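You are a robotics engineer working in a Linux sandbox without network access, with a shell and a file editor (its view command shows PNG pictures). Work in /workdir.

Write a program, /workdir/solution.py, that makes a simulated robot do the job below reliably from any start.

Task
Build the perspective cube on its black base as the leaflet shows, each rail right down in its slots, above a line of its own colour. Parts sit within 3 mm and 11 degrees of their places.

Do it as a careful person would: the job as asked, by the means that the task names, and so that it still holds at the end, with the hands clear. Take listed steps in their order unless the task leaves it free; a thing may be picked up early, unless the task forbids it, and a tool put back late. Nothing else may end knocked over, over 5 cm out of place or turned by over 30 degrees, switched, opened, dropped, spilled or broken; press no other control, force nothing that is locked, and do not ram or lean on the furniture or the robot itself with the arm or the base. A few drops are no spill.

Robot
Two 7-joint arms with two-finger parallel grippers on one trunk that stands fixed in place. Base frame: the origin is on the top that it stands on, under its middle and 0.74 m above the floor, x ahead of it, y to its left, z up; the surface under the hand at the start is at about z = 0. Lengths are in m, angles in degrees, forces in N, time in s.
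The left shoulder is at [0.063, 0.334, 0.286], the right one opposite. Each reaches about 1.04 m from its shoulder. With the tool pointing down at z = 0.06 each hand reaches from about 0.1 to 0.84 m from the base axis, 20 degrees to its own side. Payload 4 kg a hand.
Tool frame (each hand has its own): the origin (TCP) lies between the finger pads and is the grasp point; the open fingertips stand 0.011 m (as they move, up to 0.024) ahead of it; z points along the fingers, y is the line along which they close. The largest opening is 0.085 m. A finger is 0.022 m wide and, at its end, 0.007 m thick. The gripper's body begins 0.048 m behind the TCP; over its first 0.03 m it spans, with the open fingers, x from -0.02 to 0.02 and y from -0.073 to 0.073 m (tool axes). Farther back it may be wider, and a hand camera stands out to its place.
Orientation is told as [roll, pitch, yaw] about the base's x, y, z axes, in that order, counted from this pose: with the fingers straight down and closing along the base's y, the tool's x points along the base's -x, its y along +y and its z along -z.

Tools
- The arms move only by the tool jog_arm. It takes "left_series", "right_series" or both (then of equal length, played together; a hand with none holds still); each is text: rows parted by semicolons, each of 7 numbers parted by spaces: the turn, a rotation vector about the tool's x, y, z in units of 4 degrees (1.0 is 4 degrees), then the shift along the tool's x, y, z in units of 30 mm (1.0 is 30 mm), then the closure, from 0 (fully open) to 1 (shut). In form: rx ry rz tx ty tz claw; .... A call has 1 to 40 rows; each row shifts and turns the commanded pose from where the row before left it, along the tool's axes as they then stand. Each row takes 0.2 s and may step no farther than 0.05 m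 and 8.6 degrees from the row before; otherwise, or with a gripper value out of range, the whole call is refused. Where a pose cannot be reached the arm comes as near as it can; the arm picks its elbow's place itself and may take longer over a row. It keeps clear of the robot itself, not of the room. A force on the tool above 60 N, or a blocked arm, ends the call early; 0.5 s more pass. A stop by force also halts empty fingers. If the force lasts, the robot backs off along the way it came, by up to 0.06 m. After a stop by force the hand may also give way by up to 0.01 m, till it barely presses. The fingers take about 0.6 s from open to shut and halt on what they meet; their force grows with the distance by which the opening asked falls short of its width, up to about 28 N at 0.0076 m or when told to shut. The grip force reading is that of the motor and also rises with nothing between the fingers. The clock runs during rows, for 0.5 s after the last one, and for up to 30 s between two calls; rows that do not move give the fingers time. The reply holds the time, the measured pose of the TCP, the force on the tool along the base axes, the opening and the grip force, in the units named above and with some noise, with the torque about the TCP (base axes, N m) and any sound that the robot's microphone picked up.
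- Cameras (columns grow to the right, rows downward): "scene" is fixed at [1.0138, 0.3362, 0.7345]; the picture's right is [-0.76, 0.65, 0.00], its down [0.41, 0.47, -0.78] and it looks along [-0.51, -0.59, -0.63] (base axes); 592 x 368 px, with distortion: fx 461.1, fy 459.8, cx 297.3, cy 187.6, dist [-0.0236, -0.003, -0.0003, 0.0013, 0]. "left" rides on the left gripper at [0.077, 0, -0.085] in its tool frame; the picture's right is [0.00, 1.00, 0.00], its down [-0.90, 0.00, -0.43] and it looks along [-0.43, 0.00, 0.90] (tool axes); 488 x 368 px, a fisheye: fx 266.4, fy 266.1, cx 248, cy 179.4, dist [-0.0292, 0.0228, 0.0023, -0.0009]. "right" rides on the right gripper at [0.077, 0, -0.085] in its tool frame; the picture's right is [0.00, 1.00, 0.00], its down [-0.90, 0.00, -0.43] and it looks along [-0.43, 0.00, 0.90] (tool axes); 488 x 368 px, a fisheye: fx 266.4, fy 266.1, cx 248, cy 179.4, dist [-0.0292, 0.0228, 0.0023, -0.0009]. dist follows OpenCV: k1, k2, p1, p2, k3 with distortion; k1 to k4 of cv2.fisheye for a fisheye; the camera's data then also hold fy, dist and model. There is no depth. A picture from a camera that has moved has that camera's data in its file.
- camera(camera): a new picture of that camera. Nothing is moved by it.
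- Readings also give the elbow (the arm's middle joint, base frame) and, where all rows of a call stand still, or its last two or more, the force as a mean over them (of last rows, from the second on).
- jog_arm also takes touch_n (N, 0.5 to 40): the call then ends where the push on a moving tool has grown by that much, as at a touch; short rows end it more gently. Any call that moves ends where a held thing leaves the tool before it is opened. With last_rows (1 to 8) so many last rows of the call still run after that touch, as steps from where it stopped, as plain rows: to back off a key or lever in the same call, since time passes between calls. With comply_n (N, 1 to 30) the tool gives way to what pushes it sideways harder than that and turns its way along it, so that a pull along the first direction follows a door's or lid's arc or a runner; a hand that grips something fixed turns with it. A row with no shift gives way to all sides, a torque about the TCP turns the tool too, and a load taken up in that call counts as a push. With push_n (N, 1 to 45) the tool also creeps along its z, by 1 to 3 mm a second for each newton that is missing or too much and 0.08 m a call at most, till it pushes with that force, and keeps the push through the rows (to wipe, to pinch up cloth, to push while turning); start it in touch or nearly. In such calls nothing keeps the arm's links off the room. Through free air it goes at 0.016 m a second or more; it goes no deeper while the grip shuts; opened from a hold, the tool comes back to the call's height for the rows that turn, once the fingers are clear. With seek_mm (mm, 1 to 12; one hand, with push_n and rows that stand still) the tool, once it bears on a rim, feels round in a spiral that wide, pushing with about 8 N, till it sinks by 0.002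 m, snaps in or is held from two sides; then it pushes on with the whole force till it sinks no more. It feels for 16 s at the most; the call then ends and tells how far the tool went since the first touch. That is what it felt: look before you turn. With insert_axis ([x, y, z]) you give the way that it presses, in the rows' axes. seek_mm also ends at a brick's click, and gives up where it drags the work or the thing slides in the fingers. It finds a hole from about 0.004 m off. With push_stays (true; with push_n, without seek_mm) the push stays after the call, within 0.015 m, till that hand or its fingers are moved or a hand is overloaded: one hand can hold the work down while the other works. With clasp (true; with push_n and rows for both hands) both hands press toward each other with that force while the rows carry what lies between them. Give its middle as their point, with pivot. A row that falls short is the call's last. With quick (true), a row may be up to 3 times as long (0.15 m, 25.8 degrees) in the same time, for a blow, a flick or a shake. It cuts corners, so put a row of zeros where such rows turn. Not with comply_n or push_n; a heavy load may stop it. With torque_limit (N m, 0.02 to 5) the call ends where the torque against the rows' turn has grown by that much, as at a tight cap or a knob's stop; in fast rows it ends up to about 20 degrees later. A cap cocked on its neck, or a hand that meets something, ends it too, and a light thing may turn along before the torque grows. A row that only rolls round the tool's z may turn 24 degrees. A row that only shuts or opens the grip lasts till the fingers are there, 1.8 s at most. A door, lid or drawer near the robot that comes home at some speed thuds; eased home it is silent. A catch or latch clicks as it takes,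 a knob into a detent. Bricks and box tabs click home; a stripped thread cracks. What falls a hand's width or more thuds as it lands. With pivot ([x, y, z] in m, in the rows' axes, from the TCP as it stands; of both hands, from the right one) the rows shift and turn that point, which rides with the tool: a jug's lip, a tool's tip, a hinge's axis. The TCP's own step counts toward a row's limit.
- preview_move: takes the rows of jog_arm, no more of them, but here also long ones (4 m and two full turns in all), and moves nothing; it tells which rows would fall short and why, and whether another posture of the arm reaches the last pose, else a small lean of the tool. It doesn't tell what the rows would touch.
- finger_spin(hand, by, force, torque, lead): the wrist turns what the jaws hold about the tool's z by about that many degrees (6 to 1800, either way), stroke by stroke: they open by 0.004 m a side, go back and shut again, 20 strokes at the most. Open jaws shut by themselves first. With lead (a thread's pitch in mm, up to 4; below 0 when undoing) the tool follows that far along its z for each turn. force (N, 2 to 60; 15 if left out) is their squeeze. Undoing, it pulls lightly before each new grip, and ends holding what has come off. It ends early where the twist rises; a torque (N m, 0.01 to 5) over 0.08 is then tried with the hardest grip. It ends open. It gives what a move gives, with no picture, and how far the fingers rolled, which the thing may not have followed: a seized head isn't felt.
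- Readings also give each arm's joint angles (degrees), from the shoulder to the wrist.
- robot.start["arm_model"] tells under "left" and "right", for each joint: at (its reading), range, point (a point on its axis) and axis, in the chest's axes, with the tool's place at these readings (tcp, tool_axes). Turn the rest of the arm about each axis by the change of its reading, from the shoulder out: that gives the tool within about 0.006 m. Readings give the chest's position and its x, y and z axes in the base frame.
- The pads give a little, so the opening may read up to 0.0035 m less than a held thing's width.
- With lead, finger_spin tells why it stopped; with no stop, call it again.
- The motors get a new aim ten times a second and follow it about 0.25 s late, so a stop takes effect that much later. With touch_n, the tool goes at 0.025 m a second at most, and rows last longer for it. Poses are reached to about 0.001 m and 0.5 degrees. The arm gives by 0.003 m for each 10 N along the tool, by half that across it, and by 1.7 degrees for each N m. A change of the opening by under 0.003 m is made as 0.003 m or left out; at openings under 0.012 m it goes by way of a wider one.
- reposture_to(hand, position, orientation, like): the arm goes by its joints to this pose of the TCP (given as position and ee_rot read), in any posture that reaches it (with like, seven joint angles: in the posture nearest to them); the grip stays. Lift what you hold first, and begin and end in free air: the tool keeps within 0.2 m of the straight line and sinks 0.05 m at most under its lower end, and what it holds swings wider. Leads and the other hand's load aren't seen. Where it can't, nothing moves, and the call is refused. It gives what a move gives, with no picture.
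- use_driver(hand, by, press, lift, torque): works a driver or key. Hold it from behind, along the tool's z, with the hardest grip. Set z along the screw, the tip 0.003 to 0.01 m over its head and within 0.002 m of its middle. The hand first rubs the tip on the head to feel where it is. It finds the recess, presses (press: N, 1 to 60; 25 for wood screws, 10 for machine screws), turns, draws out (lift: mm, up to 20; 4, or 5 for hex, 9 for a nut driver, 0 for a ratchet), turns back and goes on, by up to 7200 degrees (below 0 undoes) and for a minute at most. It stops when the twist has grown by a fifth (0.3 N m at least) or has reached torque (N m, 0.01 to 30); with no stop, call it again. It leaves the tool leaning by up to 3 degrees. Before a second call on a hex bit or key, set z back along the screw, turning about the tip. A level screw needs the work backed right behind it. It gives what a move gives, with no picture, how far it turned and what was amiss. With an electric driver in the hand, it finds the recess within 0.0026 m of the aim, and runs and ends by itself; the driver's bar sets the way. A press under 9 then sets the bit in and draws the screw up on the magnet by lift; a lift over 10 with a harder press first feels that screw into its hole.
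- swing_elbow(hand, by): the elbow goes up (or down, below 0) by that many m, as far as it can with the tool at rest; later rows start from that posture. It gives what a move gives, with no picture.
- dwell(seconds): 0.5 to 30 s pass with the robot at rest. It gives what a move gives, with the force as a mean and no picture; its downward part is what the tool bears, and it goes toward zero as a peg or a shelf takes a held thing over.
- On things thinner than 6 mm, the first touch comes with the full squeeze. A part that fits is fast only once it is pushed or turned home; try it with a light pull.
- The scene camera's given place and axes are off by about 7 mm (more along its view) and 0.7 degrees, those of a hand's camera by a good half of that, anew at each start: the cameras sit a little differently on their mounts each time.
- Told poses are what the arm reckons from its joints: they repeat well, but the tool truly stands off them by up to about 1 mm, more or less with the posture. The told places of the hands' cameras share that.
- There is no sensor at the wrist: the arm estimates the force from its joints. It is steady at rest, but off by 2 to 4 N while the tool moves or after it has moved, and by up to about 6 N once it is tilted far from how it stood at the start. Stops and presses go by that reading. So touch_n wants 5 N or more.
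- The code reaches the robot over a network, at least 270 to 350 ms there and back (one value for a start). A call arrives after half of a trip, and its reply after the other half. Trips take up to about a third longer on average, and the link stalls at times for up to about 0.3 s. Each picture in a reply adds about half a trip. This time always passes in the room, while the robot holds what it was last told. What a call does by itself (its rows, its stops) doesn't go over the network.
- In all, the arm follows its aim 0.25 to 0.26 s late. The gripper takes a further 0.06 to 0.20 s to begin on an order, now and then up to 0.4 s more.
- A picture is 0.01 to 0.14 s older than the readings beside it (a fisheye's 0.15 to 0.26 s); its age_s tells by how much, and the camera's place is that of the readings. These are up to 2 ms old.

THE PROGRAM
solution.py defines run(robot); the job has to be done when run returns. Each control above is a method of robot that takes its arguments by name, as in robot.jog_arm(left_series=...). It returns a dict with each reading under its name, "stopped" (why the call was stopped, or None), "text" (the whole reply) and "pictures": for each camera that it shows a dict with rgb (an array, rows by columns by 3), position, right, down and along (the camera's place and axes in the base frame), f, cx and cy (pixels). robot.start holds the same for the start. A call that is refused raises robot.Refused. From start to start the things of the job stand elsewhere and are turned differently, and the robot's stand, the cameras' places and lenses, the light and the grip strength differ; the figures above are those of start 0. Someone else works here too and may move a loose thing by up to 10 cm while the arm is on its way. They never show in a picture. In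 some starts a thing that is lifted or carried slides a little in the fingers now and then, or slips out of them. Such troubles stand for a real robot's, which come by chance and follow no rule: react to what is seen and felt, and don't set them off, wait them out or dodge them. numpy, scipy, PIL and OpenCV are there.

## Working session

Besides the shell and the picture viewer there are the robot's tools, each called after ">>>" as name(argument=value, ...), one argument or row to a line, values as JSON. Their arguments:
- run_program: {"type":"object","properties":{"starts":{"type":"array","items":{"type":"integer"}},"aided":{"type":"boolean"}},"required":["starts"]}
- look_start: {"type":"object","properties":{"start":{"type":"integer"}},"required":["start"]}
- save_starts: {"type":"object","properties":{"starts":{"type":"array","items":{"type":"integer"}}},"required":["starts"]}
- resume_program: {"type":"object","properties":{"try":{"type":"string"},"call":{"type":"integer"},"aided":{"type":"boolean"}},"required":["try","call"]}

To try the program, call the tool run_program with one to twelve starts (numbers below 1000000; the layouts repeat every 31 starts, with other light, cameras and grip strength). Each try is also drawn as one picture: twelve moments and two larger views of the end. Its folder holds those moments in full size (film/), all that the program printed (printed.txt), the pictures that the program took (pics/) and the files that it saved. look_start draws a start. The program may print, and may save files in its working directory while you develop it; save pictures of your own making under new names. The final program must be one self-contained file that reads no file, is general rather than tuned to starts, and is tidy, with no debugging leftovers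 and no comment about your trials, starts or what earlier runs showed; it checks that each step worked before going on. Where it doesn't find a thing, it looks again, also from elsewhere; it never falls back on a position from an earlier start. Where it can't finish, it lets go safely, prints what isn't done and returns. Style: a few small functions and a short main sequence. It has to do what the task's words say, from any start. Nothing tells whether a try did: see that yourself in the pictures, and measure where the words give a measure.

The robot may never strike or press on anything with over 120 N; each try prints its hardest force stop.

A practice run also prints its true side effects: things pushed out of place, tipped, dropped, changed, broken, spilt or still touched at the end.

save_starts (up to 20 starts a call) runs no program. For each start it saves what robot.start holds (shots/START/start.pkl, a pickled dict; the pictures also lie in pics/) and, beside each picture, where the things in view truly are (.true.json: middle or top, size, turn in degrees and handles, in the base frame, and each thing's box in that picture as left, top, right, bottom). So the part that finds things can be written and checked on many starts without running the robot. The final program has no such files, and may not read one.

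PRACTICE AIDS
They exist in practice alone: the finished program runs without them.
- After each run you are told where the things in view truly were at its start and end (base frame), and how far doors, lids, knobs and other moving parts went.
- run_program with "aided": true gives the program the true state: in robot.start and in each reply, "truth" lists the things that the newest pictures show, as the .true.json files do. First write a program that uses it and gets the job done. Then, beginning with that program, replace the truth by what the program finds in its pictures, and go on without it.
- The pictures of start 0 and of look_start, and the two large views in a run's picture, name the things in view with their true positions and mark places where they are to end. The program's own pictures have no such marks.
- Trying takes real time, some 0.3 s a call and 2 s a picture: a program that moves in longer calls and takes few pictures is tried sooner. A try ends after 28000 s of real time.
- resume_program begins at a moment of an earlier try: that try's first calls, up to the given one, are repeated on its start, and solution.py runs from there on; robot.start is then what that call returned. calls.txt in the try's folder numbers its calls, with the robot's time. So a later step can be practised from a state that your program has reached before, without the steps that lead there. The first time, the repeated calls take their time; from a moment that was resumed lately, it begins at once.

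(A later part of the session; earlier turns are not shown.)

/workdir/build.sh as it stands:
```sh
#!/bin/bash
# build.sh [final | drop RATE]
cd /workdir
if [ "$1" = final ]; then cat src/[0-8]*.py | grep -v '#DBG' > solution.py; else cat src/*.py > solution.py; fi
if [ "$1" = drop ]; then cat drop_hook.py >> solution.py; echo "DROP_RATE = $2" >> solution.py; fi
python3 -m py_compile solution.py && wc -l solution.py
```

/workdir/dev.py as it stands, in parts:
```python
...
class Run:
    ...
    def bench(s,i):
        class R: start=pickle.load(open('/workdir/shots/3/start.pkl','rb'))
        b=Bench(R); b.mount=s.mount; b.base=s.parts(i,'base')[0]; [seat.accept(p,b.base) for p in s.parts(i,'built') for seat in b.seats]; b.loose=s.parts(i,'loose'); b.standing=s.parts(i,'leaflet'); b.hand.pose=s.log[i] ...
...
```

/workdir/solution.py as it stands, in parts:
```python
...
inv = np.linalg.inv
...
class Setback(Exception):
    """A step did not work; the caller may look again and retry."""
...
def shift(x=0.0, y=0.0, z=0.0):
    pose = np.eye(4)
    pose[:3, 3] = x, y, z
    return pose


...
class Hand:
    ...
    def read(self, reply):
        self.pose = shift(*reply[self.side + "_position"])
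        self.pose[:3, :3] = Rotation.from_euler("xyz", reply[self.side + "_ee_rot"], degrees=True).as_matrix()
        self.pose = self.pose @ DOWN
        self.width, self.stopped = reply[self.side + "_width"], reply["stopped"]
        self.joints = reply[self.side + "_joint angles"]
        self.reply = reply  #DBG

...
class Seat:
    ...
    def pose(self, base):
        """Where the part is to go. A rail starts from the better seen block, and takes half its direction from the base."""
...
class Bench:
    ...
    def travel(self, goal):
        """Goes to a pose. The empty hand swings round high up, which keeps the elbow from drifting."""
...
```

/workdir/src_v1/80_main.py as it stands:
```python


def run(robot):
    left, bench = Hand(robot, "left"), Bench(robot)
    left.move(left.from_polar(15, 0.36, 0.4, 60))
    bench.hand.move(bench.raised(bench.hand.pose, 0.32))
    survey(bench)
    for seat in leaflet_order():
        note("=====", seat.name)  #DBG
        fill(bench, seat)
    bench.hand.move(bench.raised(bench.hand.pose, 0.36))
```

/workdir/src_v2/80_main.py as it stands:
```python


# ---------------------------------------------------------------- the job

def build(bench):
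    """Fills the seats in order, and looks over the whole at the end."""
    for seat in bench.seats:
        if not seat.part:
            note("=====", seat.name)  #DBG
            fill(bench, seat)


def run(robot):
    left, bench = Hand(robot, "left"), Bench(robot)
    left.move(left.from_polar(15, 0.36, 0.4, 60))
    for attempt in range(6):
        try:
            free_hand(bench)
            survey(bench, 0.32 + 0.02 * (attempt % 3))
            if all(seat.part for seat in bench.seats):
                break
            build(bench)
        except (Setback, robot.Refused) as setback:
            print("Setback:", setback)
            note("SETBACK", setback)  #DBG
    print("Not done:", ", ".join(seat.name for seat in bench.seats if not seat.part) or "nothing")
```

```bash
cd /workdir; ls src runs | tail -50 | tr '\n' ' '; ls runs/024_start127; grep -n -v -E "^(again|look)" runs/024_start127/notes.txt | cut -c1-200 | sed -n 14,50p; cat src/80_main.py; tail -30 src/75_mend.py
```

```text
019_start101 019_start102 019_start103 020_start104 020_start105 020_start106 020_start107 020_start108 020_start109 020_start110 020_start111 020_start112 020_start113 020_start114 020_start115 021_start1 021_start116 021_start117 021_start118 021_start119 021_start19 022_start120 022_start121 022_start122 022_start123 022_start124 022_start125 022_start126 022_start127 022_start128 022_start129 022_start130 022_start131 023_start127 024_start127  src: 10_geom.py 15_shapes.py 20_hand.py 30_view.py 40_fit.py 50_find.py 55_cube.py 60_bench.py 65_grips.py 70_job.py 75_mend.py 80_main.py 90_debug.py calls.txt
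film.png
log.pkl
notes.txt
printed.txt
solution.py
22:jog 9 {} off [-1.43 -0.   -0.91] [-0.53  0.3   0.2 ] w 85.1 F [2.7, -0.1, 1.4] J [-41  25 -32  77  15  74 -12] None
24:jog 9 {} off [0.04 0.42 0.  ] [ 0.03 -0.4  -0.2 ] w 85.1 F [0.2, 0.2, 1.5] J [-60  25 -24  76  11  74  -8] None
26:base again base [ 390.  -316.4   26.9] yaw -0.0 tilt 0.0 q0.62 base [ 385.3 -320.8   27. ] yaw -4.5 tilt 0.0 q0.24
47:found red [ 380.9 -551.5   17.3] yaw 89.0 tilt 0.0 q0.71 TRUTH err [ 0.9  0.5 -0.7] yaw 0.0 tilt 0
48:found red [ 421.  -473.8   42.4] yaw -96.1 tilt 20.9 q0.67 TRUTH err [1.  1.2 0.4] yaw -0.1 tilt 20
49:===== top red rail 1
50:chose red [ 421.  -473.8   42.4] yaw -96.1 tilt 20.9 q0.67 cost 3.4 pitch -0 yaw -90 tips [-15.   0.  -6.]
51:jog 12 {} off [ 0.51 -1.44 -0.5 ] [ 0.   -0.    0.18] w 28.4 F [1.5, -1.0, -0.8] J [-66   4 -23  93   2  83  -1] None
52:jog swing J [-32   3  -8  94   0  83 -72] off 0.4 None
53:jog 15 {} off [-0.03 -0.    0.06] [-0.2  -0.19  0.14] w 28.4 F [0.4, 0.1, 1.5] J [-40  33  -3 103 -19  58 -47] None
55:pick red [ 420.3 -474.7   41.3] yaw -96.2 tilt 20.5 q0.76 was red [ 421.  -473.8   42.4] yaw -96.1 tilt 20.9 q0.67 TRUTH err [ 0.3  0.3 -0.7] yaw -0.2 tilt 20
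56:jog 4 {} off [0.01 0.2  0.32] [ 0.23 -0.3   0.19] w 28.4 F [1.0, -1.3, 0.3] J [-39  34  -3 104 -18  56 -48] None
57:jog 18 {'touch_n': 8} off [ 0.24  0.38 -0.61] [-0.31  0.01 -0.17] w 28.4 F [-0.4, -0.7, 0.8] J [-37  39  -4 108 -20  47 -46] None
58:jog 3 {} off [-0.54 -0.75  0.18] [0.  0.1 0. ] w 18.0 F [1.6, -1.8, 1.6] J [-37  38  -4 108 -20  47 -46] None
59:jog 6 {} off [-0.18  0.22 -0.25] [-0. -0.  0.] w 18.0 F [0.3, 1.1, -1.4] J [-36  34  -3 106 -20  52 -48] None
60:STEP ASIDE
61:jog 39 {} off [ 0.19 -1.22 -0.03] [-0.2  -0.2   0.01] w 18.0 F [1.8, 0.4, 0.6] J [-33  21 -43  91  15  74  78] None
63:hold q0.56 (0.56) slid [-0.48  0.71 -0.01] [-0.26 -0.16  0.11] TRUTH err [ 0.1  0.1 -1.3] yaw -0.1 tilt 0
64:bearer block [ 474.3 -404.1  216.8] yaw 89.3 tilt 0.0 q0.22 moved [-0.37  0.25 -0.01] TRUTH err [-0.7 -0.1 -0.2] yaw -0.7 tilt 0
65:bearer block [ 474.4 -233.8  216.7] yaw -180.0 tilt 0.0 q0.65 moved [-0.07  0.29 -0.04] TRUTH err [ 0.4  0.2 -0.3] yaw 0.0 tilt 0
66:jog 6 {} off [ 0.19 -0.05  0.08] [-0.16  0.34  0.15] w 18.0 F [0.5, -1.1, 0.6] J [-27  21 -42  92  19  74  72] None
67:jog 5 {'touch_n': 12} off [ 0.5  -0.14  0.15] [-0.08 -0.16 -0.15] w 18.0 F [1.3, 0.3, 1.0] J [-27  22 -43  93  21  72  70] None
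68:jog 3 {'touch_n': 12} off [-0.14 -0.24 -0.29] [-0.08 -0.16 -0.15] w 18.0 F [0.9, -0.5, 1.5] J [-27  22 -43  93  21  73  70] None
69:jog 10 {'touch_n': 12} off [-0.41  0.35  0.03] [ 0.34 -0.16 -0.05] w 18.0 F [0.9, 0.1, -0.9] J [-32  23 -44  94  17  70  74] None
70:jog 3 {'touch_n': 12} off [-0.01 -0.25 -0.47] [-0.16  0.14 -0.05] w 18.0 F [2.2, -0.5, 0.5] J [-32  23 -44  94  16  69  75] None
71:jog 9 {'touch_n': 12} off [ 0.31  0.13 -5.27] [-0.26  0.04  0.05] w 18.0 F [1.3, -1.3, 1.1] J [-31  24 -43  97  18  66  73] stopped in row 9 (right hand): the force on the tool changed by as much a
72:short -0.7
73:jog 3 {} off [ 0.  -0.1  0. ] [ 0.  0. -0.] w 38.1 F [1.1, -1.2, 0.8] J [-31  24 -43  97  18  66  73] None
74:jog 6 {} off [0.3 0.1 0.2] [0.1 0.  0.4] w 38.1 F [1.0, -0.6, -0.1] J [-32  21 -44  89  14  76  76] None
76:placed red [ 474.  -318.7  215.7] yaw 90.1 tilt 0.2 q0.76 moved [-0.64 -0.03 -0.37] TRUTH err [ 0.   0.3 -1.3] yaw 0.1 tilt 0
77:===== top red rail 2
78:chose red [ 380.9 -551.5   17.3] yaw 89.0 tilt 0.0 q0.71 cost 1.0 pitch -0 yaw 90 tips [-0.  0. -6.]
79:jog 10 {} off [-0.35  0.4  -0.3 ] [ 0.1   0.2  -0.06] w 27.9 F [1.1, 0.9, 1.2] J [-42   5 -44  93   3  84  87] None
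80:jog swing J [-49   3 -14  94   1  83 -57] off 0.5 None
81:jog 14 {} off [-0.66  0.65  0.47] [-0.1  -0.2   0.34] w 27.9 F [0.9, -0.2, 0.6] J [-43  29 -11 114   8  38 -65] None
83:pick red [ 380.1 -551.8   16.2] yaw 89.0 tilt 0.1 q0.83 was red [ 380.9 -551.5   17.3] yaw 89.0 tilt 0.0 q0.71 TRUTH err [ 0.1  0.2 -1.8] yaw 0.0 tilt 0
84:jog 4 {} off [-0.03  0.26 -0.36] [ 0.01 -0.24 -0.16] w 27.9 F [1.2, -1.1, 1.9] J [-43  30 -11 114   9  37 -64] None


# ---------------------------------------------------------------- the job

ATTEMPTS = 20


def reaches_over(part, base):
    return np.abs(apply(inv(base.pose) @ part.pose, part.shape.cloud)[:, :2]).max(axis=1).min() < 0.112


def build(bench):
    """Fills the empty seats in order. Whatever lies loose on the base is dealt with first."""
    for seat in bench.empty_seats:
        note("=====", seat.name)  #DBG
        strays = [part for part in bench.loose if reaches_over(part, bench.base) and part.misses < 6]
        parts = strays or [part for part in bench.loose if part.kind == seat.kind]
        if not parts:
            raise Setback("no part was found for %s" % seat.name)
        choice = choose(bench, [part for part in parts if part.kind == seat.kind], seat.pose(bench.base), ALIKE[seat.kind])
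        if not choice:
            return rearrange(bench, parts)
        fill(bench, seat, *choice)


def run(robot):
    bench = Bench(robot)
    for attempt in range(ATTEMPTS + 1):
        try:
            free_hands(bench)
            survey(bench, attempt)
            if not bench.empty_seats or attempt == ATTEMPTS:
                break
            build(bench)
        except (Setback, robot.Refused) as setback:
            print("Setback:", setback)
            note("SETBACK", setback)  #DBG
    print("Not done:", ", ".join(seat.name for seat in bench.empty_seats) or "nothing")
    rest = helper.from_polar(15, 0.36, 0.4, 60)
    helper.move(rest)
    if helper.opening == 0 and helper.width > 0.005:
        helper.feel(shift(z=-0.35) @ rest, 6)
        helper.set_opening(Hand.OPEN)
        helper.move(rest)


def lay_aside(bench):
    """Lays the held part down where it came from or in a free place; failing that, right below the hand."""
    def awkward(choice):
        tool = choice[1] @ inv(bench.in_hand @ choice[0])
        return strain(bench, part.kind, tool, shift(z=HOVER) @ tool, cloud) == np.inf

    hand, part, cloud = bench.hand, bench.held, bench.obstacles()
    ways, places = sorted(SPUN[part.kind], key=np.trace)[::-1], (bench.taken_from, *resting_poses(bench, part))
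    for way, rest in sorted(product(ways, places), key=awkward)[:3]:
        with suppress(Setback):
            lay_down(bench, rest, way)
        if not bench.holding:
            return
    hand.feel(shift(z=TRAY_TOP - hand.pose[2, 3]) @ hand.pose, 6)
    release(bench)


def free_hands(bench):
    park(bench.helper)
    if bench.holding:
        lay_aside(bench)
    bench.held = None
```

```bash
cd /workdir && cat drop_hook.py; cat ev.sh; cat > fail_hook.py <<'EOF'


real_lower, real_lay_down, COUNT = lower, lay_down, {"n": 0, "deny": 0}


def lower(bench, seat, way, attempt=0):
    if seat.name:
        COUNT["n"] += 1
        if COUNT["n"] in (2, 7, 13):      # fails at once: laid down straight below
            COUNT["deny"] = 3
            raise Setback("REHEARSAL no way at all")
        if COUNT["n"] in (4, 9, 15, 20, 24):  # fails over the seat: carried back
            tool = seat.pose(bench.base) @ inv(bench.in_hand @ way)
            bench.travel(shift(z=seat.depth + 0.025) @ tool)
            raise Setback("REHEARSAL over the seat")
    return real_lower(bench, seat, way, attempt)


def lay_down(bench, rest, way):
    if COUNT["deny"]:
        COUNT["deny"] -= 1
        raise Setback("denied")
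    return real_lay_down(bench, rest, way)
EOF
./build.sh && cat fail_hook.py >> solution.py
```

```text
# practice only: lets parts fall in mid-travel to rehearse the recovery
RNG = np.random.default_rng(1)
PLAN_DROPS = {}
real_lower = lower


def lower(bench, seat, way, attempt=0):
    if seat.name in PLAN_DROPS and attempt == 0:
        share = PLAN_DROPS.pop(seat.name)
        hand = bench.hand
        tool = shift(z=seat.depth + 0.025) @ seat.pose(bench.base) @ inv(bench.in_hand @ way)
        goals = bench.route(hand.pose, tool)
        poses = [p for a, b in zip((hand.pose,) + goals, goals) for p in hand.path(a, b)]
        k = int(share * (len(poses) - 5))
        poses = poses[:k + 4]
        steps = [inv(a) @ b for a, b in zip([hand.pose] + poses, poses)]
        rows = [" ".join("%.5f" % v for v in (*rotvec(s) / 4, *s[:3, 3] / 0.03, 1 if i < k else 1 - (hand.width + 0.012) / 0.0853)) for i, s in enumerate(steps)]
        for first in range(0, len(rows), 40):
            hand.read(bench.robot.jog_arm(right_series=";".join(rows[first:first + 40])))
        hand.set_opening(0.06)
        hand.set_opening(0)
        note("DROPPED", seat.name, "row", k, "at", poses[min(k + 1, len(poses) - 1)][:3, 3])
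        raise Setback("practice drop")
    return real_lower(bench, seat, way, attempt)


hook_run = run


def run(robot):
    global RNG
    RNG = np.random.default_rng(int(robot.start["pictures"]["right"]["rgb"][::9, ::9].sum()))
    for seat in leaflet_order():
        if RNG.random() < DROP_RATE:
            PLAN_DROPS[seat.name] = RNG.random() ** 2 * 0.7
    hook_run(robot)
#!/bin/bash
# ev.sh run : events of a run
grep -n "^=====\|SETBACK\|DROPPED\|REFUSED\|HEARD\|^drag\|^ROLL\|^rearrange\|Traceback" runs/$1/notes.txt | awk '/=====/{last=$0;next} {if(last!="")printf "%s\n",last; last=""; print "    "substr($0,1,130)}'
1329 solution.py
```

>>> run_program(
  starts=[132,133],
  aided=true,
)

```text
start 132: the program ran to its end; ended at 2034 s after 842 calls; force stops 0; side effects: none; picture: runs/025_start132/film.png
truly, at the start (base frame, m): corner block middle [0.516, -0.69, 0.029], turned -19.0 degrees; corner block middle [0.455, -0.682, 0.029], turned 5.0 degrees; corner block middle [0.375, -0.682, 0.029], turned 93.0 degrees; corner block middle [0.241, -0.686, 0.029], turned -59.0 degrees; corner block middle [0.535, 0.048, 0.029], turned -2.0 degrees; corner block middle [0.455, 0.048, 0.029], turned -86.0 degrees; corner block middle [0.37, 0.032, 0.029], turned 22.0 degrees; corner block middle [0.228, 0.067, 0.026], turned 167.0 degrees; red rail middle [0.545, -0.552, 0.018], turned -89.0 degrees; red rail middle [0.49, -0.552, 0.018], turned -92.0 degrees; red rail middle [0.435, -0.552, 0.018], turned -88.0 degrees; red rail middle [0.38, -0.552, 0.018], turned -91.0 degrees; green rail middle [0.545, -0.082, 0.018], turned -89.0 degrees; green rail middle [0.49, -0.082, 0.018], turned -92.0 degrees; green rail middle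 [0.435, -0.082, 0.018], turned -88.0 degrees; green rail middle [0.38, -0.082, 0.018], turned -91.0 degrees
truly, at the end (base frame, m): corner block middle [0.476, -0.402, 0.047], turned 90.0 degrees; corner block middle [0.477, -0.402, 0.217], turned 90.0 degrees; corner block middle [0.306, -0.402, 0.047], turned 0.0 degrees; corner block middle [0.306, -0.233, 0.217], turned -90.0 degrees; corner block middle [0.306, -0.232, 0.047], turned -90.0 degrees; corner block middle [0.476, -0.232, 0.217], turned -180.0 degrees; corner block middle [0.476, -0.232, 0.047], turned -180.0 degrees; corner block middle [0.307, -0.402, 0.217], turned 0.0 degrees; red rail middle [0.477, -0.317, 0.217], turned -90.0 degrees; red rail middle [0.306, -0.318, 0.047], turned 90.0 degrees; red rail middle [0.476, -0.317, 0.047], turned -90.0 degrees; red rail middle [0.307, -0.318, 0.217], turned 90.0 degrees; green rail middle [0.391, -0.232, 0.047], turned 0.0 degrees; green rail middle [0.392, -0.402, 0.047], turned -180.0 degrees; green rail middle [0.392, -0.232, 0.217], turned 0.0 degrees; green rail middle [0.392, -0.402, 0.217], turned 0.0 degrees
Setback: REHEARSAL no way at all
Setback: REHEARSAL over the seat
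Setback: REHEARSAL no way at all
Setback: REHEARSAL over the seat
Setback: REHEARSAL no way at all
Setback: REHEARSAL over the seat
Setback: the arm did not get there (stopped in row 5 (right hand): the held thing left the tool; the commanded pose is now the measured one)
Setback: the arm did not get there (stopped in row 6 (right hand): the held thing left the tool; the commanded pose is now the measured one)
Setback: the arm did not get there (stopped in row 5 (right hand): the held thing left the tool; the commanded pose is now the measured one)
Setback: REHEARSAL over the seat
Setback: REHEARSAL over the seat
Not done: nothing

start 133: the program ran to its end; ended at 2000 s after 808 calls; force stops 0; side effects: none; picture: runs/025_start133/film.png
truly, at the start (base frame, m): corner block middle [0.552, -0.701, 0.029], turned 82.0 degrees; corner block middle [0.475, -0.682, 0.029], turned 153.0 degrees; corner block middle [0.411, -0.707, 0.029], turned -89.0 degrees; corner block middle [0.295, -0.682, 0.029], turned 174.0 degrees; corner block middle [0.575, 0.072, 0.029], turned -14.0 degrees; corner block middle [0.479, 0.051, 0.029], turned 59.0 degrees; corner block middle [0.352, 0.063, 0.029], turned 89.0 degrees; corner block middle [0.256, 0.053, 0.029], turned -108.0 degrees; red rail middle [0.545, -0.552, 0.018], turned -89.0 degrees; red rail middle [0.49, -0.552, 0.018], turned -92.0 degrees; red rail middle [0.435, -0.552, 0.018], turned -88.0 degrees; red rail middle [0.38, -0.552, 0.018], turned -91.0 degrees; green rail middle [0.545, -0.082, 0.018], turned -89.0 degrees; green rail middle [0.49, -0.082, 0.018], turned -92.0 degrees; green rail middle [0.435, -0.082, 0.018], turned -88.0 degrees; green rail middle [0.38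, -0.082, 0.018], turned -91.0 degrees
truly, at the end (base frame, m): corner block middle [0.476, -0.403, 0.217], turned 90.0 degrees; corner block middle [0.306, -0.404, 0.217], turned 0.0 degrees; corner block middle [0.476, -0.403, 0.047], turned 90.0 degrees; corner block middle [0.306, -0.403, 0.047], turned 0.0 degrees; corner block middle [0.477, -0.233, 0.217], turned -180.0 degrees; corner block middle [0.306, -0.233, 0.217], turned -90.0 degrees; corner block middle [0.476, -0.233, 0.047], turned -180.0 degrees; corner block middle [0.306, -0.233, 0.047], turned -90.0 degrees; red rail middle [0.306, -0.319, 0.047], turned 90.0 degrees; red rail middle [0.476, -0.317, 0.047], turned 90.0 degrees; red rail middle [0.476, -0.319, 0.217], turned 90.0 degrees; red rail middle [0.306, -0.319, 0.217], turned 90.0 degrees; green rail middle [0.392, -0.233, 0.217], turned -180.0 degrees; green rail middle [0.391, -0.403, 0.047], turned -180.0 degrees; green rail middle [0.391, -0.233, 0.047], turned 0.0 degrees; green rail middle [0.392, -0.403, 0.217], turned 0.0 degrees
Setback: REHEARSAL no way at all
Setback: the arm did not get there (stopped in row 5 (right hand): the held thing left the tool; the commanded pose is now the measured one)
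Setback: REHEARSAL over the seat
Setback: REHEARSAL no way at all
Setback: the arm did not get there (stopped in row 5 (right hand): the held thing left the tool; the commanded pose is now the measured one)
Setback: REHEARSAL over the seat
Setback: REHEARSAL no way at all
Setback: REHEARSAL over the seat
Setback: REHEARSAL over the seat
Setback: REHEARSAL over the seat
Not done: nothing
```

```bash
cd /workdir && ./ev.sh 025_start132 | cut -c1-110; ./build.sh drop 0.3
```

```text
79:===== bottom block 2
    91:SETBACK REHEARSAL no way at all
184:===== bottom block 3
    196:SETBACK REHEARSAL over the seat
322:===== bottom green rail 1
    334:SETBACK REHEARSAL no way at all
430:===== bottom green rail 2
    442:SETBACK REHEARSAL over the seat
599:===== post 1
    611:SETBACK REHEARSAL no way at all
697:===== post 2
    709:SETBACK REHEARSAL over the seat
852:===== top block 1
    863:HEARD stopped in row 5 (right hand): the held thing left the tool; the commanded pose is now the measu
    865:SETBACK the arm did not get there (stopped in row 5 (right hand): the held thing left the tool; the co
919:===== top block 1
    929:HEARD stopped in row 6 (right hand): the held thing left the tool; the commanded pose is now the measu
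    931:SETBACK the arm did not get there (stopped in row 6 (right hand): the held thing left the tool; the co
985:===== top block 1
    996:HEARD heard: thud
    997:HEARD stopped in row 5 (right hand): the held thing left the tool; the commanded pose is now the measu
    999:SETBACK the arm did not get there (stopped in row 5 (right hand): the held thing left the tool; the co
1052:===== top block 1
    1064:SETBACK REHEARSAL over the seat
1203:===== top block 4
    1216:SETBACK REHEARSAL over the seat
1368 solution.py
```

>>> run_program(
  starts=[134,135,136,137,138,139],
  aided=true,
)

```text
start 134: the program ran to its end; ended at 2038 s after 813 calls; force stops 0; side effects: none; picture: runs/026_start134/film.png
truly, at the start (base frame, m): corner block middle [0.435, -0.682, 0.029], turned -90.0 degrees; corner block middle [0.37, -0.678, 0.029], turned -154.0 degrees; corner block middle [0.281, -0.709, 0.029], turned 91.0 degrees; corner block middle [0.195, -0.682, 0.029], turned 174.0 degrees; corner block middle [0.435, 0.048, 0.029], turned -2.0 degrees; corner block middle [0.355, 0.048, 0.029], turned -86.0 degrees; corner block middle [0.279, 0.072, 0.029], turned 131.0 degrees; corner block middle [0.132, -0.084, 0.028], turned -138.0 degrees; red rail middle [0.445, -0.552, 0.018], turned -89.0 degrees; red rail middle [0.39, -0.552, 0.018], turned -92.0 degrees; red rail middle [0.335, -0.552, 0.018], turned -88.0 degrees; red rail middle [0.28, -0.552, 0.018], turned -91.0 degrees; green rail middle [0.445, -0.082, 0.018], turned -89.0 degrees; green rail middle [0.39, -0.082, 0.018], turned -92.0 degrees; green rail middle [0.335, -0.082, 0.018], turned -88.0 degrees; green rail middle [0.28, -0.082, 0.018], turned -91.0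 degrees
truly, at the end (base frame, m): corner block middle [0.375, -0.402, 0.047], turned 90.0 degrees; corner block middle [0.207, -0.233, 0.217], turned -90.0 degrees; corner block middle [0.205, -0.233, 0.047], turned -90.0 degrees; corner block middle [0.207, -0.404, 0.217], turned 0.0 degrees; corner block middle [0.376, -0.233, 0.217], turned -180.0 degrees; corner block middle [0.376, -0.232, 0.047], turned 180.0 degrees; corner block middle [0.206, -0.403, 0.047], turned 0.0 degrees; corner block middle [0.376, -0.403, 0.217], turned 90.0 degrees; red rail middle [0.206, -0.317, 0.047], turned 90.0 degrees; red rail middle [0.375, -0.318, 0.047], turned -90.0 degrees; red rail middle [0.376, -0.318, 0.217], turned -90.0 degrees; red rail middle [0.207, -0.319, 0.217], turned -90.0 degrees; green rail middle [0.291, -0.403, 0.047], turned 0.0 degrees; green rail middle [0.29, -0.233, 0.047], turned 0.0 degrees; green rail middle [0.291, -0.233, 0.217], turned 180.0 degrees; green rail middle [0.291, -0.404, 0.217], turned 0.0 degrees
Setback: practice drop
Setback: practice drop
Setback: practice drop
Setback: practice drop
Setback: practice drop
Setback: the block part lies otherwise than it seemed
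Setback: the block part lies otherwise than it seemed
Setback: practice drop
Setback: practice drop
Setback: practice drop
Not done: nothing

start 135: the program ran to its end; ended at 1982 s after 801 calls; force stops 0; side effects: none; picture: runs/026_start135/film.png
truly, at the start (base frame, m): corner block middle [0.485, -0.632, 0.029], turned -90.0 degrees; corner block middle [0.405, -0.632, 0.029], turned 5.0 degrees; corner block middle [0.325, -0.632, 0.029], turned 93.0 degrees; corner block middle [0.245, -0.632, 0.029], turned 174.0 degrees; corner block middle [0.503, 0.111, 0.029], turned -53.0 degrees; corner block middle [0.405, 0.098, 0.029], turned -86.0 degrees; corner block middle [0.344, 0.123, 0.029], turned -17.0 degrees; corner block middle [0.224, 0.207, 0.02], turned 99.0 degrees; red rail middle [0.495, -0.502, 0.018], turned -89.0 degrees; red rail middle [0.44, -0.502, 0.018], turned -92.0 degrees; red rail middle [0.385, -0.502, 0.018], turned -88.0 degrees; red rail middle [0.33, -0.502, 0.018], turned -91.0 degrees; green rail middle [0.495, -0.032, 0.018], turned -89.0 degrees; green rail middle [0.44, -0.032, 0.018], turned -92.0 degrees; green rail middle [0.385, -0.032, 0.018], turned -88.0 degrees; green rail middle [0.33, -0.032, 0.018], turned -91.0 degrees
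truly, at the end (base frame, m): corner block middle [0.426, -0.352, 0.047], turned 90.0 degrees; corner block middle [0.256, -0.351, 0.047], turned 0.0 degrees; corner block middle [0.256, -0.351, 0.217], turned 0.0 degrees; corner block middle [0.426, -0.352, 0.217], turned 90.0 degrees; corner block middle [0.426, -0.181, 0.047], turned -180.0 degrees; corner block middle [0.426, -0.181, 0.217], turned -180.0 degrees; corner block middle [0.255, -0.182, 0.047], turned -90.0 degrees; corner block middle [0.255, -0.181, 0.217], turned -90.0 degrees; red rail middle [0.255, -0.266, 0.047], turned -90.0 degrees; red rail middle [0.426, -0.266, 0.047], turned 90.0 degrees; red rail middle [0.427, -0.265, 0.217], turned 90.0 degrees; red rail middle [0.256, -0.266, 0.217], turned 90.0 degrees; green rail middle [0.341, -0.182, 0.047], turned 0.0 degrees; green rail middle [0.341, -0.351, 0.047], turned 180.0 degrees; green rail middle [0.342, -0.351, 0.217], turned 0.0 degrees; green rail middle [0.341, -0.181, 0.217], turned -180.0 degrees
Setback: practice drop
Setback: practice drop
Setback: practice drop
Setback: practice drop
Setback: practice drop
Setback: practice drop
Setback: the arm did not get there (None)
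Setback: the arm did not get there (None)
Setback: the arm did not get there (None)
Setback: the block part lies otherwise than it seemed
Not done: nothing

start 136: the program ran to its end; ended at 1903 s after 796 calls; force stops 0; side effects: none; picture: runs/026_start136/film.png
truly, at the start (base frame, m): corner block middle [0.535, -0.682, 0.029], turned -90.0 degrees; corner block middle [0.43, -0.666, 0.029], turned 5.0 degrees; corner block middle [0.375, -0.682, 0.029], turned 93.0 degrees; corner block middle [0.257, -0.688, 0.029], turned 62.0 degrees; corner block middle [0.519, 0.066, 0.029], turned -26.0 degrees; corner block middle [0.317, 0.059, 0.029], turned 82.0 degrees; corner block middle [0.375, 0.048, 0.029], turned -175.0 degrees; corner block middle [0.227, -0.084, 0.026], turned 115.0 degrees; red rail middle [0.545, -0.552, 0.018], turned -89.0 degrees; red rail middle [0.49, -0.552, 0.018], turned -92.0 degrees; red rail middle [0.435, -0.552, 0.018], turned -88.0 degrees; red rail middle [0.38, -0.552, 0.018], turned -91.0 degrees; green rail middle [0.545, -0.082, 0.018], turned -89.0 degrees; green rail middle [0.49, -0.082, 0.018], turned -92.0 degrees; green rail middle [0.435, -0.082, 0.018], turned -88.0 degrees; green rail middle [0.38, -0.082, 0.018], turned -91.0 degrees
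truly, at the end (base frame, m): corner block middle [0.304, -0.401, 0.217], turned 0.0 degrees; corner block middle [0.474, -0.231, 0.217], turned -180.0 degrees; corner block middle [0.304, -0.401, 0.047], turned 0.0 degrees; corner block middle [0.475, -0.402, 0.047], turned 90.0 degrees; corner block middle [0.475, -0.232, 0.047], turned 180.0 degrees; corner block middle [0.475, -0.402, 0.217], turned 90.0 degrees; corner block middle [0.305, -0.231, 0.047], turned -90.0 degrees; corner block middle [0.304, -0.231, 0.217], turned -90.0 degrees; red rail middle [0.475, -0.316, 0.217], turned -90.0 degrees; red rail middle [0.304, -0.316, 0.047], turned -90.0 degrees; red rail middle [0.475, -0.316, 0.047], turned -90.0 degrees; red rail middle [0.304, -0.315, 0.217], turned 90.0 degrees; green rail middle [0.39, -0.231, 0.217], turned 0.0 degrees; green rail middle [0.389, -0.231, 0.047], turned 0.0 degrees; green rail middle [0.39, -0.402, 0.047], turned 180.0 degrees; green rail middle [0.39, -0.401, 0.217], turned 180.0 degrees
Setback: practice drop
Setback: practice drop
Setback: practice drop
Setback: practice drop
Setback: practice drop
Setback: practice drop
Setback: practice drop
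Setback: practice drop
Not done: nothing

start 137: the program ran to its end; ended at 1997 s after 817 calls; force stops 0; side effects: none; picture: runs/026_start137/film.png
truly, at the start (base frame, m): corner block middle [0.3, -0.701, 0.029], turned 102.0 degrees; corner block middle [0.453, -0.71, 0.029], turned 88.0 degrees; corner block middle [0.395, -0.675, 0.029], turned -2.0 degrees; corner block middle [0.209, -0.68, 0.02], turned 72.0 degrees; corner block middle [0.575, 0.054, 0.029], turned -80.0 degrees; corner block middle [0.455, 0.048, 0.029], turned -86.0 degrees; corner block middle [0.332, 0.077, 0.029], turned 103.0 degrees; corner block middle [0.269, 0.013, 0.029], turned 70.0 degrees; red rail middle [0.545, -0.552, 0.018], turned -89.0 degrees; red rail middle [0.49, -0.552, 0.018], turned -92.0 degrees; red rail middle [0.435, -0.552, 0.018], turned -88.0 degrees; red rail middle [0.38, -0.552, 0.018], turned -91.0 degrees; green rail middle [0.545, -0.082, 0.018], turned -89.0 degrees; green rail middle [0.49, -0.082, 0.018], turned -92.0 degrees; green rail middle [0.435, -0.082, 0.018], turned -88.0 degrees; green rail middle [0.38, -0.082, 0.018], turned -91.0 degrees
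truly, at the end (base frame, m): corner block middle [0.477, -0.232, 0.217], turned -180.0 degrees; corner block middle [0.306, -0.233, 0.217], turned -89.0 degrees; corner block middle [0.307, -0.404, 0.217], turned 0.0 degrees; corner block middle [0.306, -0.403, 0.047], turned 0.0 degrees; corner block middle [0.476, -0.233, 0.047], turned -180.0 degrees; corner block middle [0.305, -0.233, 0.047], turned -89.0 degrees; corner block middle [0.477, -0.403, 0.047], turned 90.0 degrees; corner block middle [0.477, -0.403, 0.217], turned 90.0 degrees; red rail middle [0.306, -0.319, 0.047], turned -90.0 degrees; red rail middle [0.476, -0.318, 0.047], turned 90.0 degrees; red rail middle [0.477, -0.317, 0.217], turned 90.0 degrees; red rail middle [0.307, -0.319, 0.217], turned 90.0 degrees; green rail middle [0.392, -0.233, 0.217], turned 0.0 degrees; green rail middle [0.391, -0.233, 0.047], turned -180.0 degrees; green rail middle [0.392, -0.403, 0.047], turned -180.0 degrees; green rail middle [0.392, -0.403, 0.217], turned -180.0 degrees
Setback: practice drop
Setback: practice drop
Setback: the block part is no longer there
Setback: practice drop
Setback: practice drop
Setback: practice drop
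Setback: practice drop
Setback: practice drop
Setback: practice drop
Not done: nothing

start 138: the program ran to its end; ended at 1693 s after 675 calls; force stops 0; side effects: none; picture: runs/026_start138/film.png
truly, at the start (base frame, m): corner block middle [0.575, -0.696, 0.029], turned 130.0 degrees; corner block middle [0.511, -0.668, 0.029], turned 176.0 degrees; corner block middle [0.393, -0.681, 0.029], turned -152.0 degrees; corner block middle [0.199, -0.68, 0.02], turned -88.0 degrees; corner block middle [0.548, 0.035, 0.029], turned -2.0 degrees; corner block middle [0.455, 0.048, 0.029], turned -86.0 degrees; corner block middle [0.364, 0.06, 0.029], turned -48.0 degrees; corner block middle [0.25, 0.064, 0.029], turned -87.0 degrees; red rail middle [0.545, -0.552, 0.018], turned -89.0 degrees; red rail middle [0.49, -0.552, 0.018], turned -92.0 degrees; red rail middle [0.435, -0.552, 0.018], turned -88.0 degrees; red rail middle [0.359, -0.552, 0.018], turned -79.0 degrees; green rail middle [0.545, -0.082, 0.018], turned -89.0 degrees; green rail middle [0.49, -0.082, 0.018], turned -92.0 degrees; green rail middle [0.435, -0.082, 0.018], turned -88.0 degrees; green rail middle [0.38, -0.082, 0.018], turned -91.0 degrees
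truly, at the end (base frame, m): corner block middle [0.475, -0.403, 0.047], turned 90.0 degrees; corner block middle [0.305, -0.404, 0.217], turned 0.0 degrees; corner block middle [0.305, -0.403, 0.047], turned 0.0 degrees; corner block middle [0.476, -0.403, 0.217], turned 90.0 degrees; corner block middle [0.476, -0.233, 0.047], turned 180.0 degrees; corner block middle [0.306, -0.233, 0.217], turned -90.0 degrees; corner block middle [0.306, -0.233, 0.047], turned -90.0 degrees; corner block middle [0.476, -0.234, 0.217], turned -180.0 degrees; red rail middle [0.477, -0.319, 0.217], turned -90.0 degrees; red rail middle [0.306, -0.319, 0.047], turned -90.0 degrees; red rail middle [0.476, -0.319, 0.047], turned -90.0 degrees; red rail middle [0.306, -0.318, 0.217], turned -90.0 degrees; green rail middle [0.392, -0.233, 0.217], turned 180.0 degrees; green rail middle [0.391, -0.233, 0.047], turned 180.0 degrees; green rail middle [0.39, -0.403, 0.047], turned 180.0 degrees; green rail middle [0.392, -0.403, 0.217], turned 0.0 degrees
Setback: practice drop
Setback: practice drop
Setback: practice drop
Setback: practice drop
Setback: practice drop
Not done: nothing

start 139: the program ran to its end; ended at 1603 s after 676 calls; force stops 0; side effects: none; picture: runs/026_start139/film.png
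truly, at the start (base frame, m): corner block middle [0.421, -0.66, 0.029], turned 96.0 degrees; corner block middle [0.355, -0.682, 0.029], turned 5.0 degrees; corner block middle [0.291, -0.699, 0.029], turned -92.0 degrees; corner block middle [0.215, -0.694, 0.029], turned 16.0 degrees; corner block middle [0.435, 0.048, 0.029], turned -2.0 degrees; corner block middle [0.354, 0.067, 0.029], turned -66.0 degrees; corner block middle [0.275, 0.048, 0.029], turned -175.0 degrees; corner block middle [0.277, 0.189, 0.02], turned -155.0 degrees; red rail middle [0.445, -0.552, 0.018], turned -89.0 degrees; red rail middle [0.39, -0.552, 0.018], turned -92.0 degrees; red rail middle [0.335, -0.552, 0.018], turned -88.0 degrees; red rail middle [0.28, -0.552, 0.018], turned -91.0 degrees; green rail middle [0.445, -0.082, 0.018], turned -89.0 degrees; green rail middle [0.39, -0.082, 0.018], turned -92.0 degrees; green rail middle [0.335, -0.082, 0.018], turned -88.0 degrees; green rail middle [0.28, -0.082, 0.018], turned -91.0 degrees
truly, at the end (base frame, m): corner block middle [0.205, -0.403, 0.217], turned 0.0 degrees; corner block middle [0.205, -0.403, 0.047], turned 0.0 degrees; corner block middle [0.375, -0.403, 0.047], turned 90.0 degrees; corner block middle [0.206, -0.232, 0.217], turned -90.0 degrees; corner block middle [0.375, -0.233, 0.047], turned 179.0 degrees; corner block middle [0.206, -0.232, 0.047], turned -90.0 degrees; corner block middle [0.375, -0.403, 0.217], turned 90.0 degrees; corner block middle [0.375, -0.233, 0.217], turned -180.0 degrees; red rail middle [0.206, -0.318, 0.047], turned -90.0 degrees; red rail middle [0.375, -0.317, 0.047], turned -90.0 degrees; red rail middle [0.376, -0.318, 0.217], turned 90.0 degrees; red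 rail middle [0.206, -0.318, 0.217], turned -91.0 degrees; green rail middle [0.29, -0.232, 0.047], turned 180.0 degrees; green rail middle [0.29, -0.403, 0.047], turned 0.0 degrees; green rail middle [0.291, -0.403, 0.217], turned 0.0 degrees; green rail middle [0.291, -0.232, 0.217], turned 0.0 degrees
Setback: the block part is no longer there
Setback: practice drop
Setback: practice drop
Setback: practice drop
Setback: practice drop
Setback: practice drop
Not done: nothing
```

```bash
cd /workdir; f=runs/026_start135/notes.txt; for n in $(grep -n "SETBACK the arm" $f | cut -d: -f1); do sed -n "$((n-6)),${n}p" $f | cut -c1-190; echo; done; ./ev.sh 026_start135 | tail -22 | cut -c1-150
```

```text
chose block [237.1 231.3  19.1] yaw 48.1 tilt 90.0 q0.72 cost 12.1 pitch 60 yaw -60 tips [ 0.87 -0.   -0.5 ]
rearrange block [237.1 231.3  19.1] yaw 48.1 tilt 90.0 q0.72 to block [502.6 110.9  29. ] yaw 30.0 tilt 0.0 q0.00
jog 9 {} off [ 0.16 -0.33 -0.1 ] [0.   0.   0.18] w 50.6 F [-0.8, 0.9, 2.7] J [31  2  9 95  0 83 69] None
jog swing J [ 58   2 -19  94   1  83  61] off 0.3 None
jog 18 {} off [-131.16  -88.88 -131.09] [ 0.03 -0.    0.23] w 50.6 F [-0.8, 1.0, -0.7] J [ 81  44 -19  56  33 104  42] None
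jog 9 {} off [-131.53  -89.1  -131.34] [ 0.03 -0.    0.23] w 50.6 F [-0.7, 1.1, -0.7] J [ 81  44 -19  56  33 104  42] None
SETBACK the arm did not get there (None)

rearrange block [236.7 231.6  18.6] yaw 48.2 tilt 90.0 q0.86 to block [ 484.8 -631.7   29. ] yaw -30.0 tilt 0.0 q0.00
jog 11 {} off [-0.27 -0.5   0.9 ] [-0.2  -0.    0.09] w 49.9 F [-1.6, -0.3, 1.5] J [-60   3 -12  94   1  83   0] None
jog swing J [11  2 -3 95  0 83 32] off 0.7 None
jog swing J [ 57   2 -19  95   1  83  62] off 0.2 None
jog 18 {} off [-134.46  -86.91 -138.69] [ 0.31 -0.4   0.02] w 49.9 F [-1.2, 1.0, 0.9] J [ 82  45 -19  54  33 106  43] None
jog 9 {} off [-134.87  -87.27 -139.03] [ 0.21 -0.2   0.02] w 49.9 F [-1.1, 0.9, 0.9] J [ 81  44 -19  54  33 106  43] None
SETBACK the arm did not get there (None)

rearrange block [236.6 231.3  18.7] yaw 48.4 tilt 90.0 q0.87 to block [ 495.  -501.7   29. ] yaw -0.0 tilt 0.0 q0.00
jog 10 {} off [0.04 0.9  0.8 ] [ 0.    0.1  -0.05] w 49.9 F [-3.7, 1.2, 1.2] J [-63   4 -19  94   1  83   0] None
jog swing J [11  2 -4 95  0 83 32] off 0.8 None
jog swing J [ 58   2 -19  95   1  83  61] off 0.8 None
jog 18 {} off [-133.17  -85.51 -137.88] [ 0.08  0.1  -0.03] w 50.6 F [-2.4, 3.3, -0.5] J [ 82  44 -18  55  33 105  43] None
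jog 9 {} off [-132.99  -85.72 -137.75] [-0.07  0.2  -0.12] w 49.9 F [-2.3, 2.9, 0.1] J [ 81  44 -18  55  33 105  43] None
SETBACK the arm did not get there (None)

    528:SETBACK practice drop
655:===== top block 1
    670:DROPPED top block 1 row 0 at [ 0.33 -0.63  0.16]
    671:SETBACK practice drop
770:===== top block 3
    783:HEARD heard: thud
    786:DROPPED top block 3 row 1 at [0.22 0.21 0.21]
    787:SETBACK practice drop
865:===== top block 4
    867:rearrange block [237.1 231.3  19.1] yaw 48.1 tilt 90.0 q0.72 to block [502.6 110.9  29. ] yaw 30.0 tilt 0.0 q0.00
    872:SETBACK the arm did not get there (None)
924:===== top block 4
    926:rearrange block [236.7 231.6  18.6] yaw 48.2 tilt 90.0 q0.86 to block [ 484.8 -631.7   29. ] yaw -30.0 tilt 0.0 q0.00
    932:SETBACK the arm did not get there (None)
985:===== top block 4
    987:rearrange block [236.6 231.3  18.7] yaw 48.4 tilt 90.0 q0.87 to block [ 495.  -501.7   29. ] yaw -0.0 tilt 0.0 q0.00
    993:SETBACK the arm did not get there (None)
1045:===== top block 4
    1047:rearrange block [236.5 231.5  18.5] yaw 48.5 tilt 90.0 q0.89 to block [495. -32.  29.] yaw -150.0 tilt 90.0 q0.00
    1054:SETBACK the block part lies otherwise than it seemed
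1107:===== top block 4
    1109:rearrange block [237.  231.2  19.3] yaw -21.0 tilt 90.0 q0.83 to block [343.7 122.8  29. ] yaw 3.4 tilt 90.0 q0.00
```

```bash
cd /workdir && cp -r src src_v7 && ./build.sh final && cp solution.py final_v3.py && grep -n -E "note\(|DBG|truth|keep\(|open\(|pickle|practice|REHEARSAL" solution.py; python3 - <<'EOF'
import ast, builtins
src = open('/workdir/solution.py').read(); tree = ast.parse(src)
defined = {n.name for n in ast.walk(tree) if isinstance(n, (ast.FunctionDef, ast.ClassDef))}
stored = {n.id for n in ast.walk(tree) if isinstance(n, ast.Name) and isinstance(n.ctx, ast.Store)} | {n.arg for n in ast.walk(tree) if isinstance(n, ast.arg)}
imported = {a.asname or a.name for n in ast.walk(tree) if isinstance(n, (ast.Import, ast.ImportFrom)) for a in n.names}
loaded = {n.id for n in ast.walk(tree) if isinstance(n, ast.Name) and isinstance(n.ctx, ast.Load)}
attrs = {n.attr for n in ast.walk(tree) if isinstance(n, ast.Attribute)}
print("undefined", loaded - defined - stored - imported - set(dir(builtins)))
print("unused", (defined | stored | imported) - loaded - attrs)
EOF
```

```text
1244 solution.py
undefined {'setback'}
unused {'__init__', '_'}
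```

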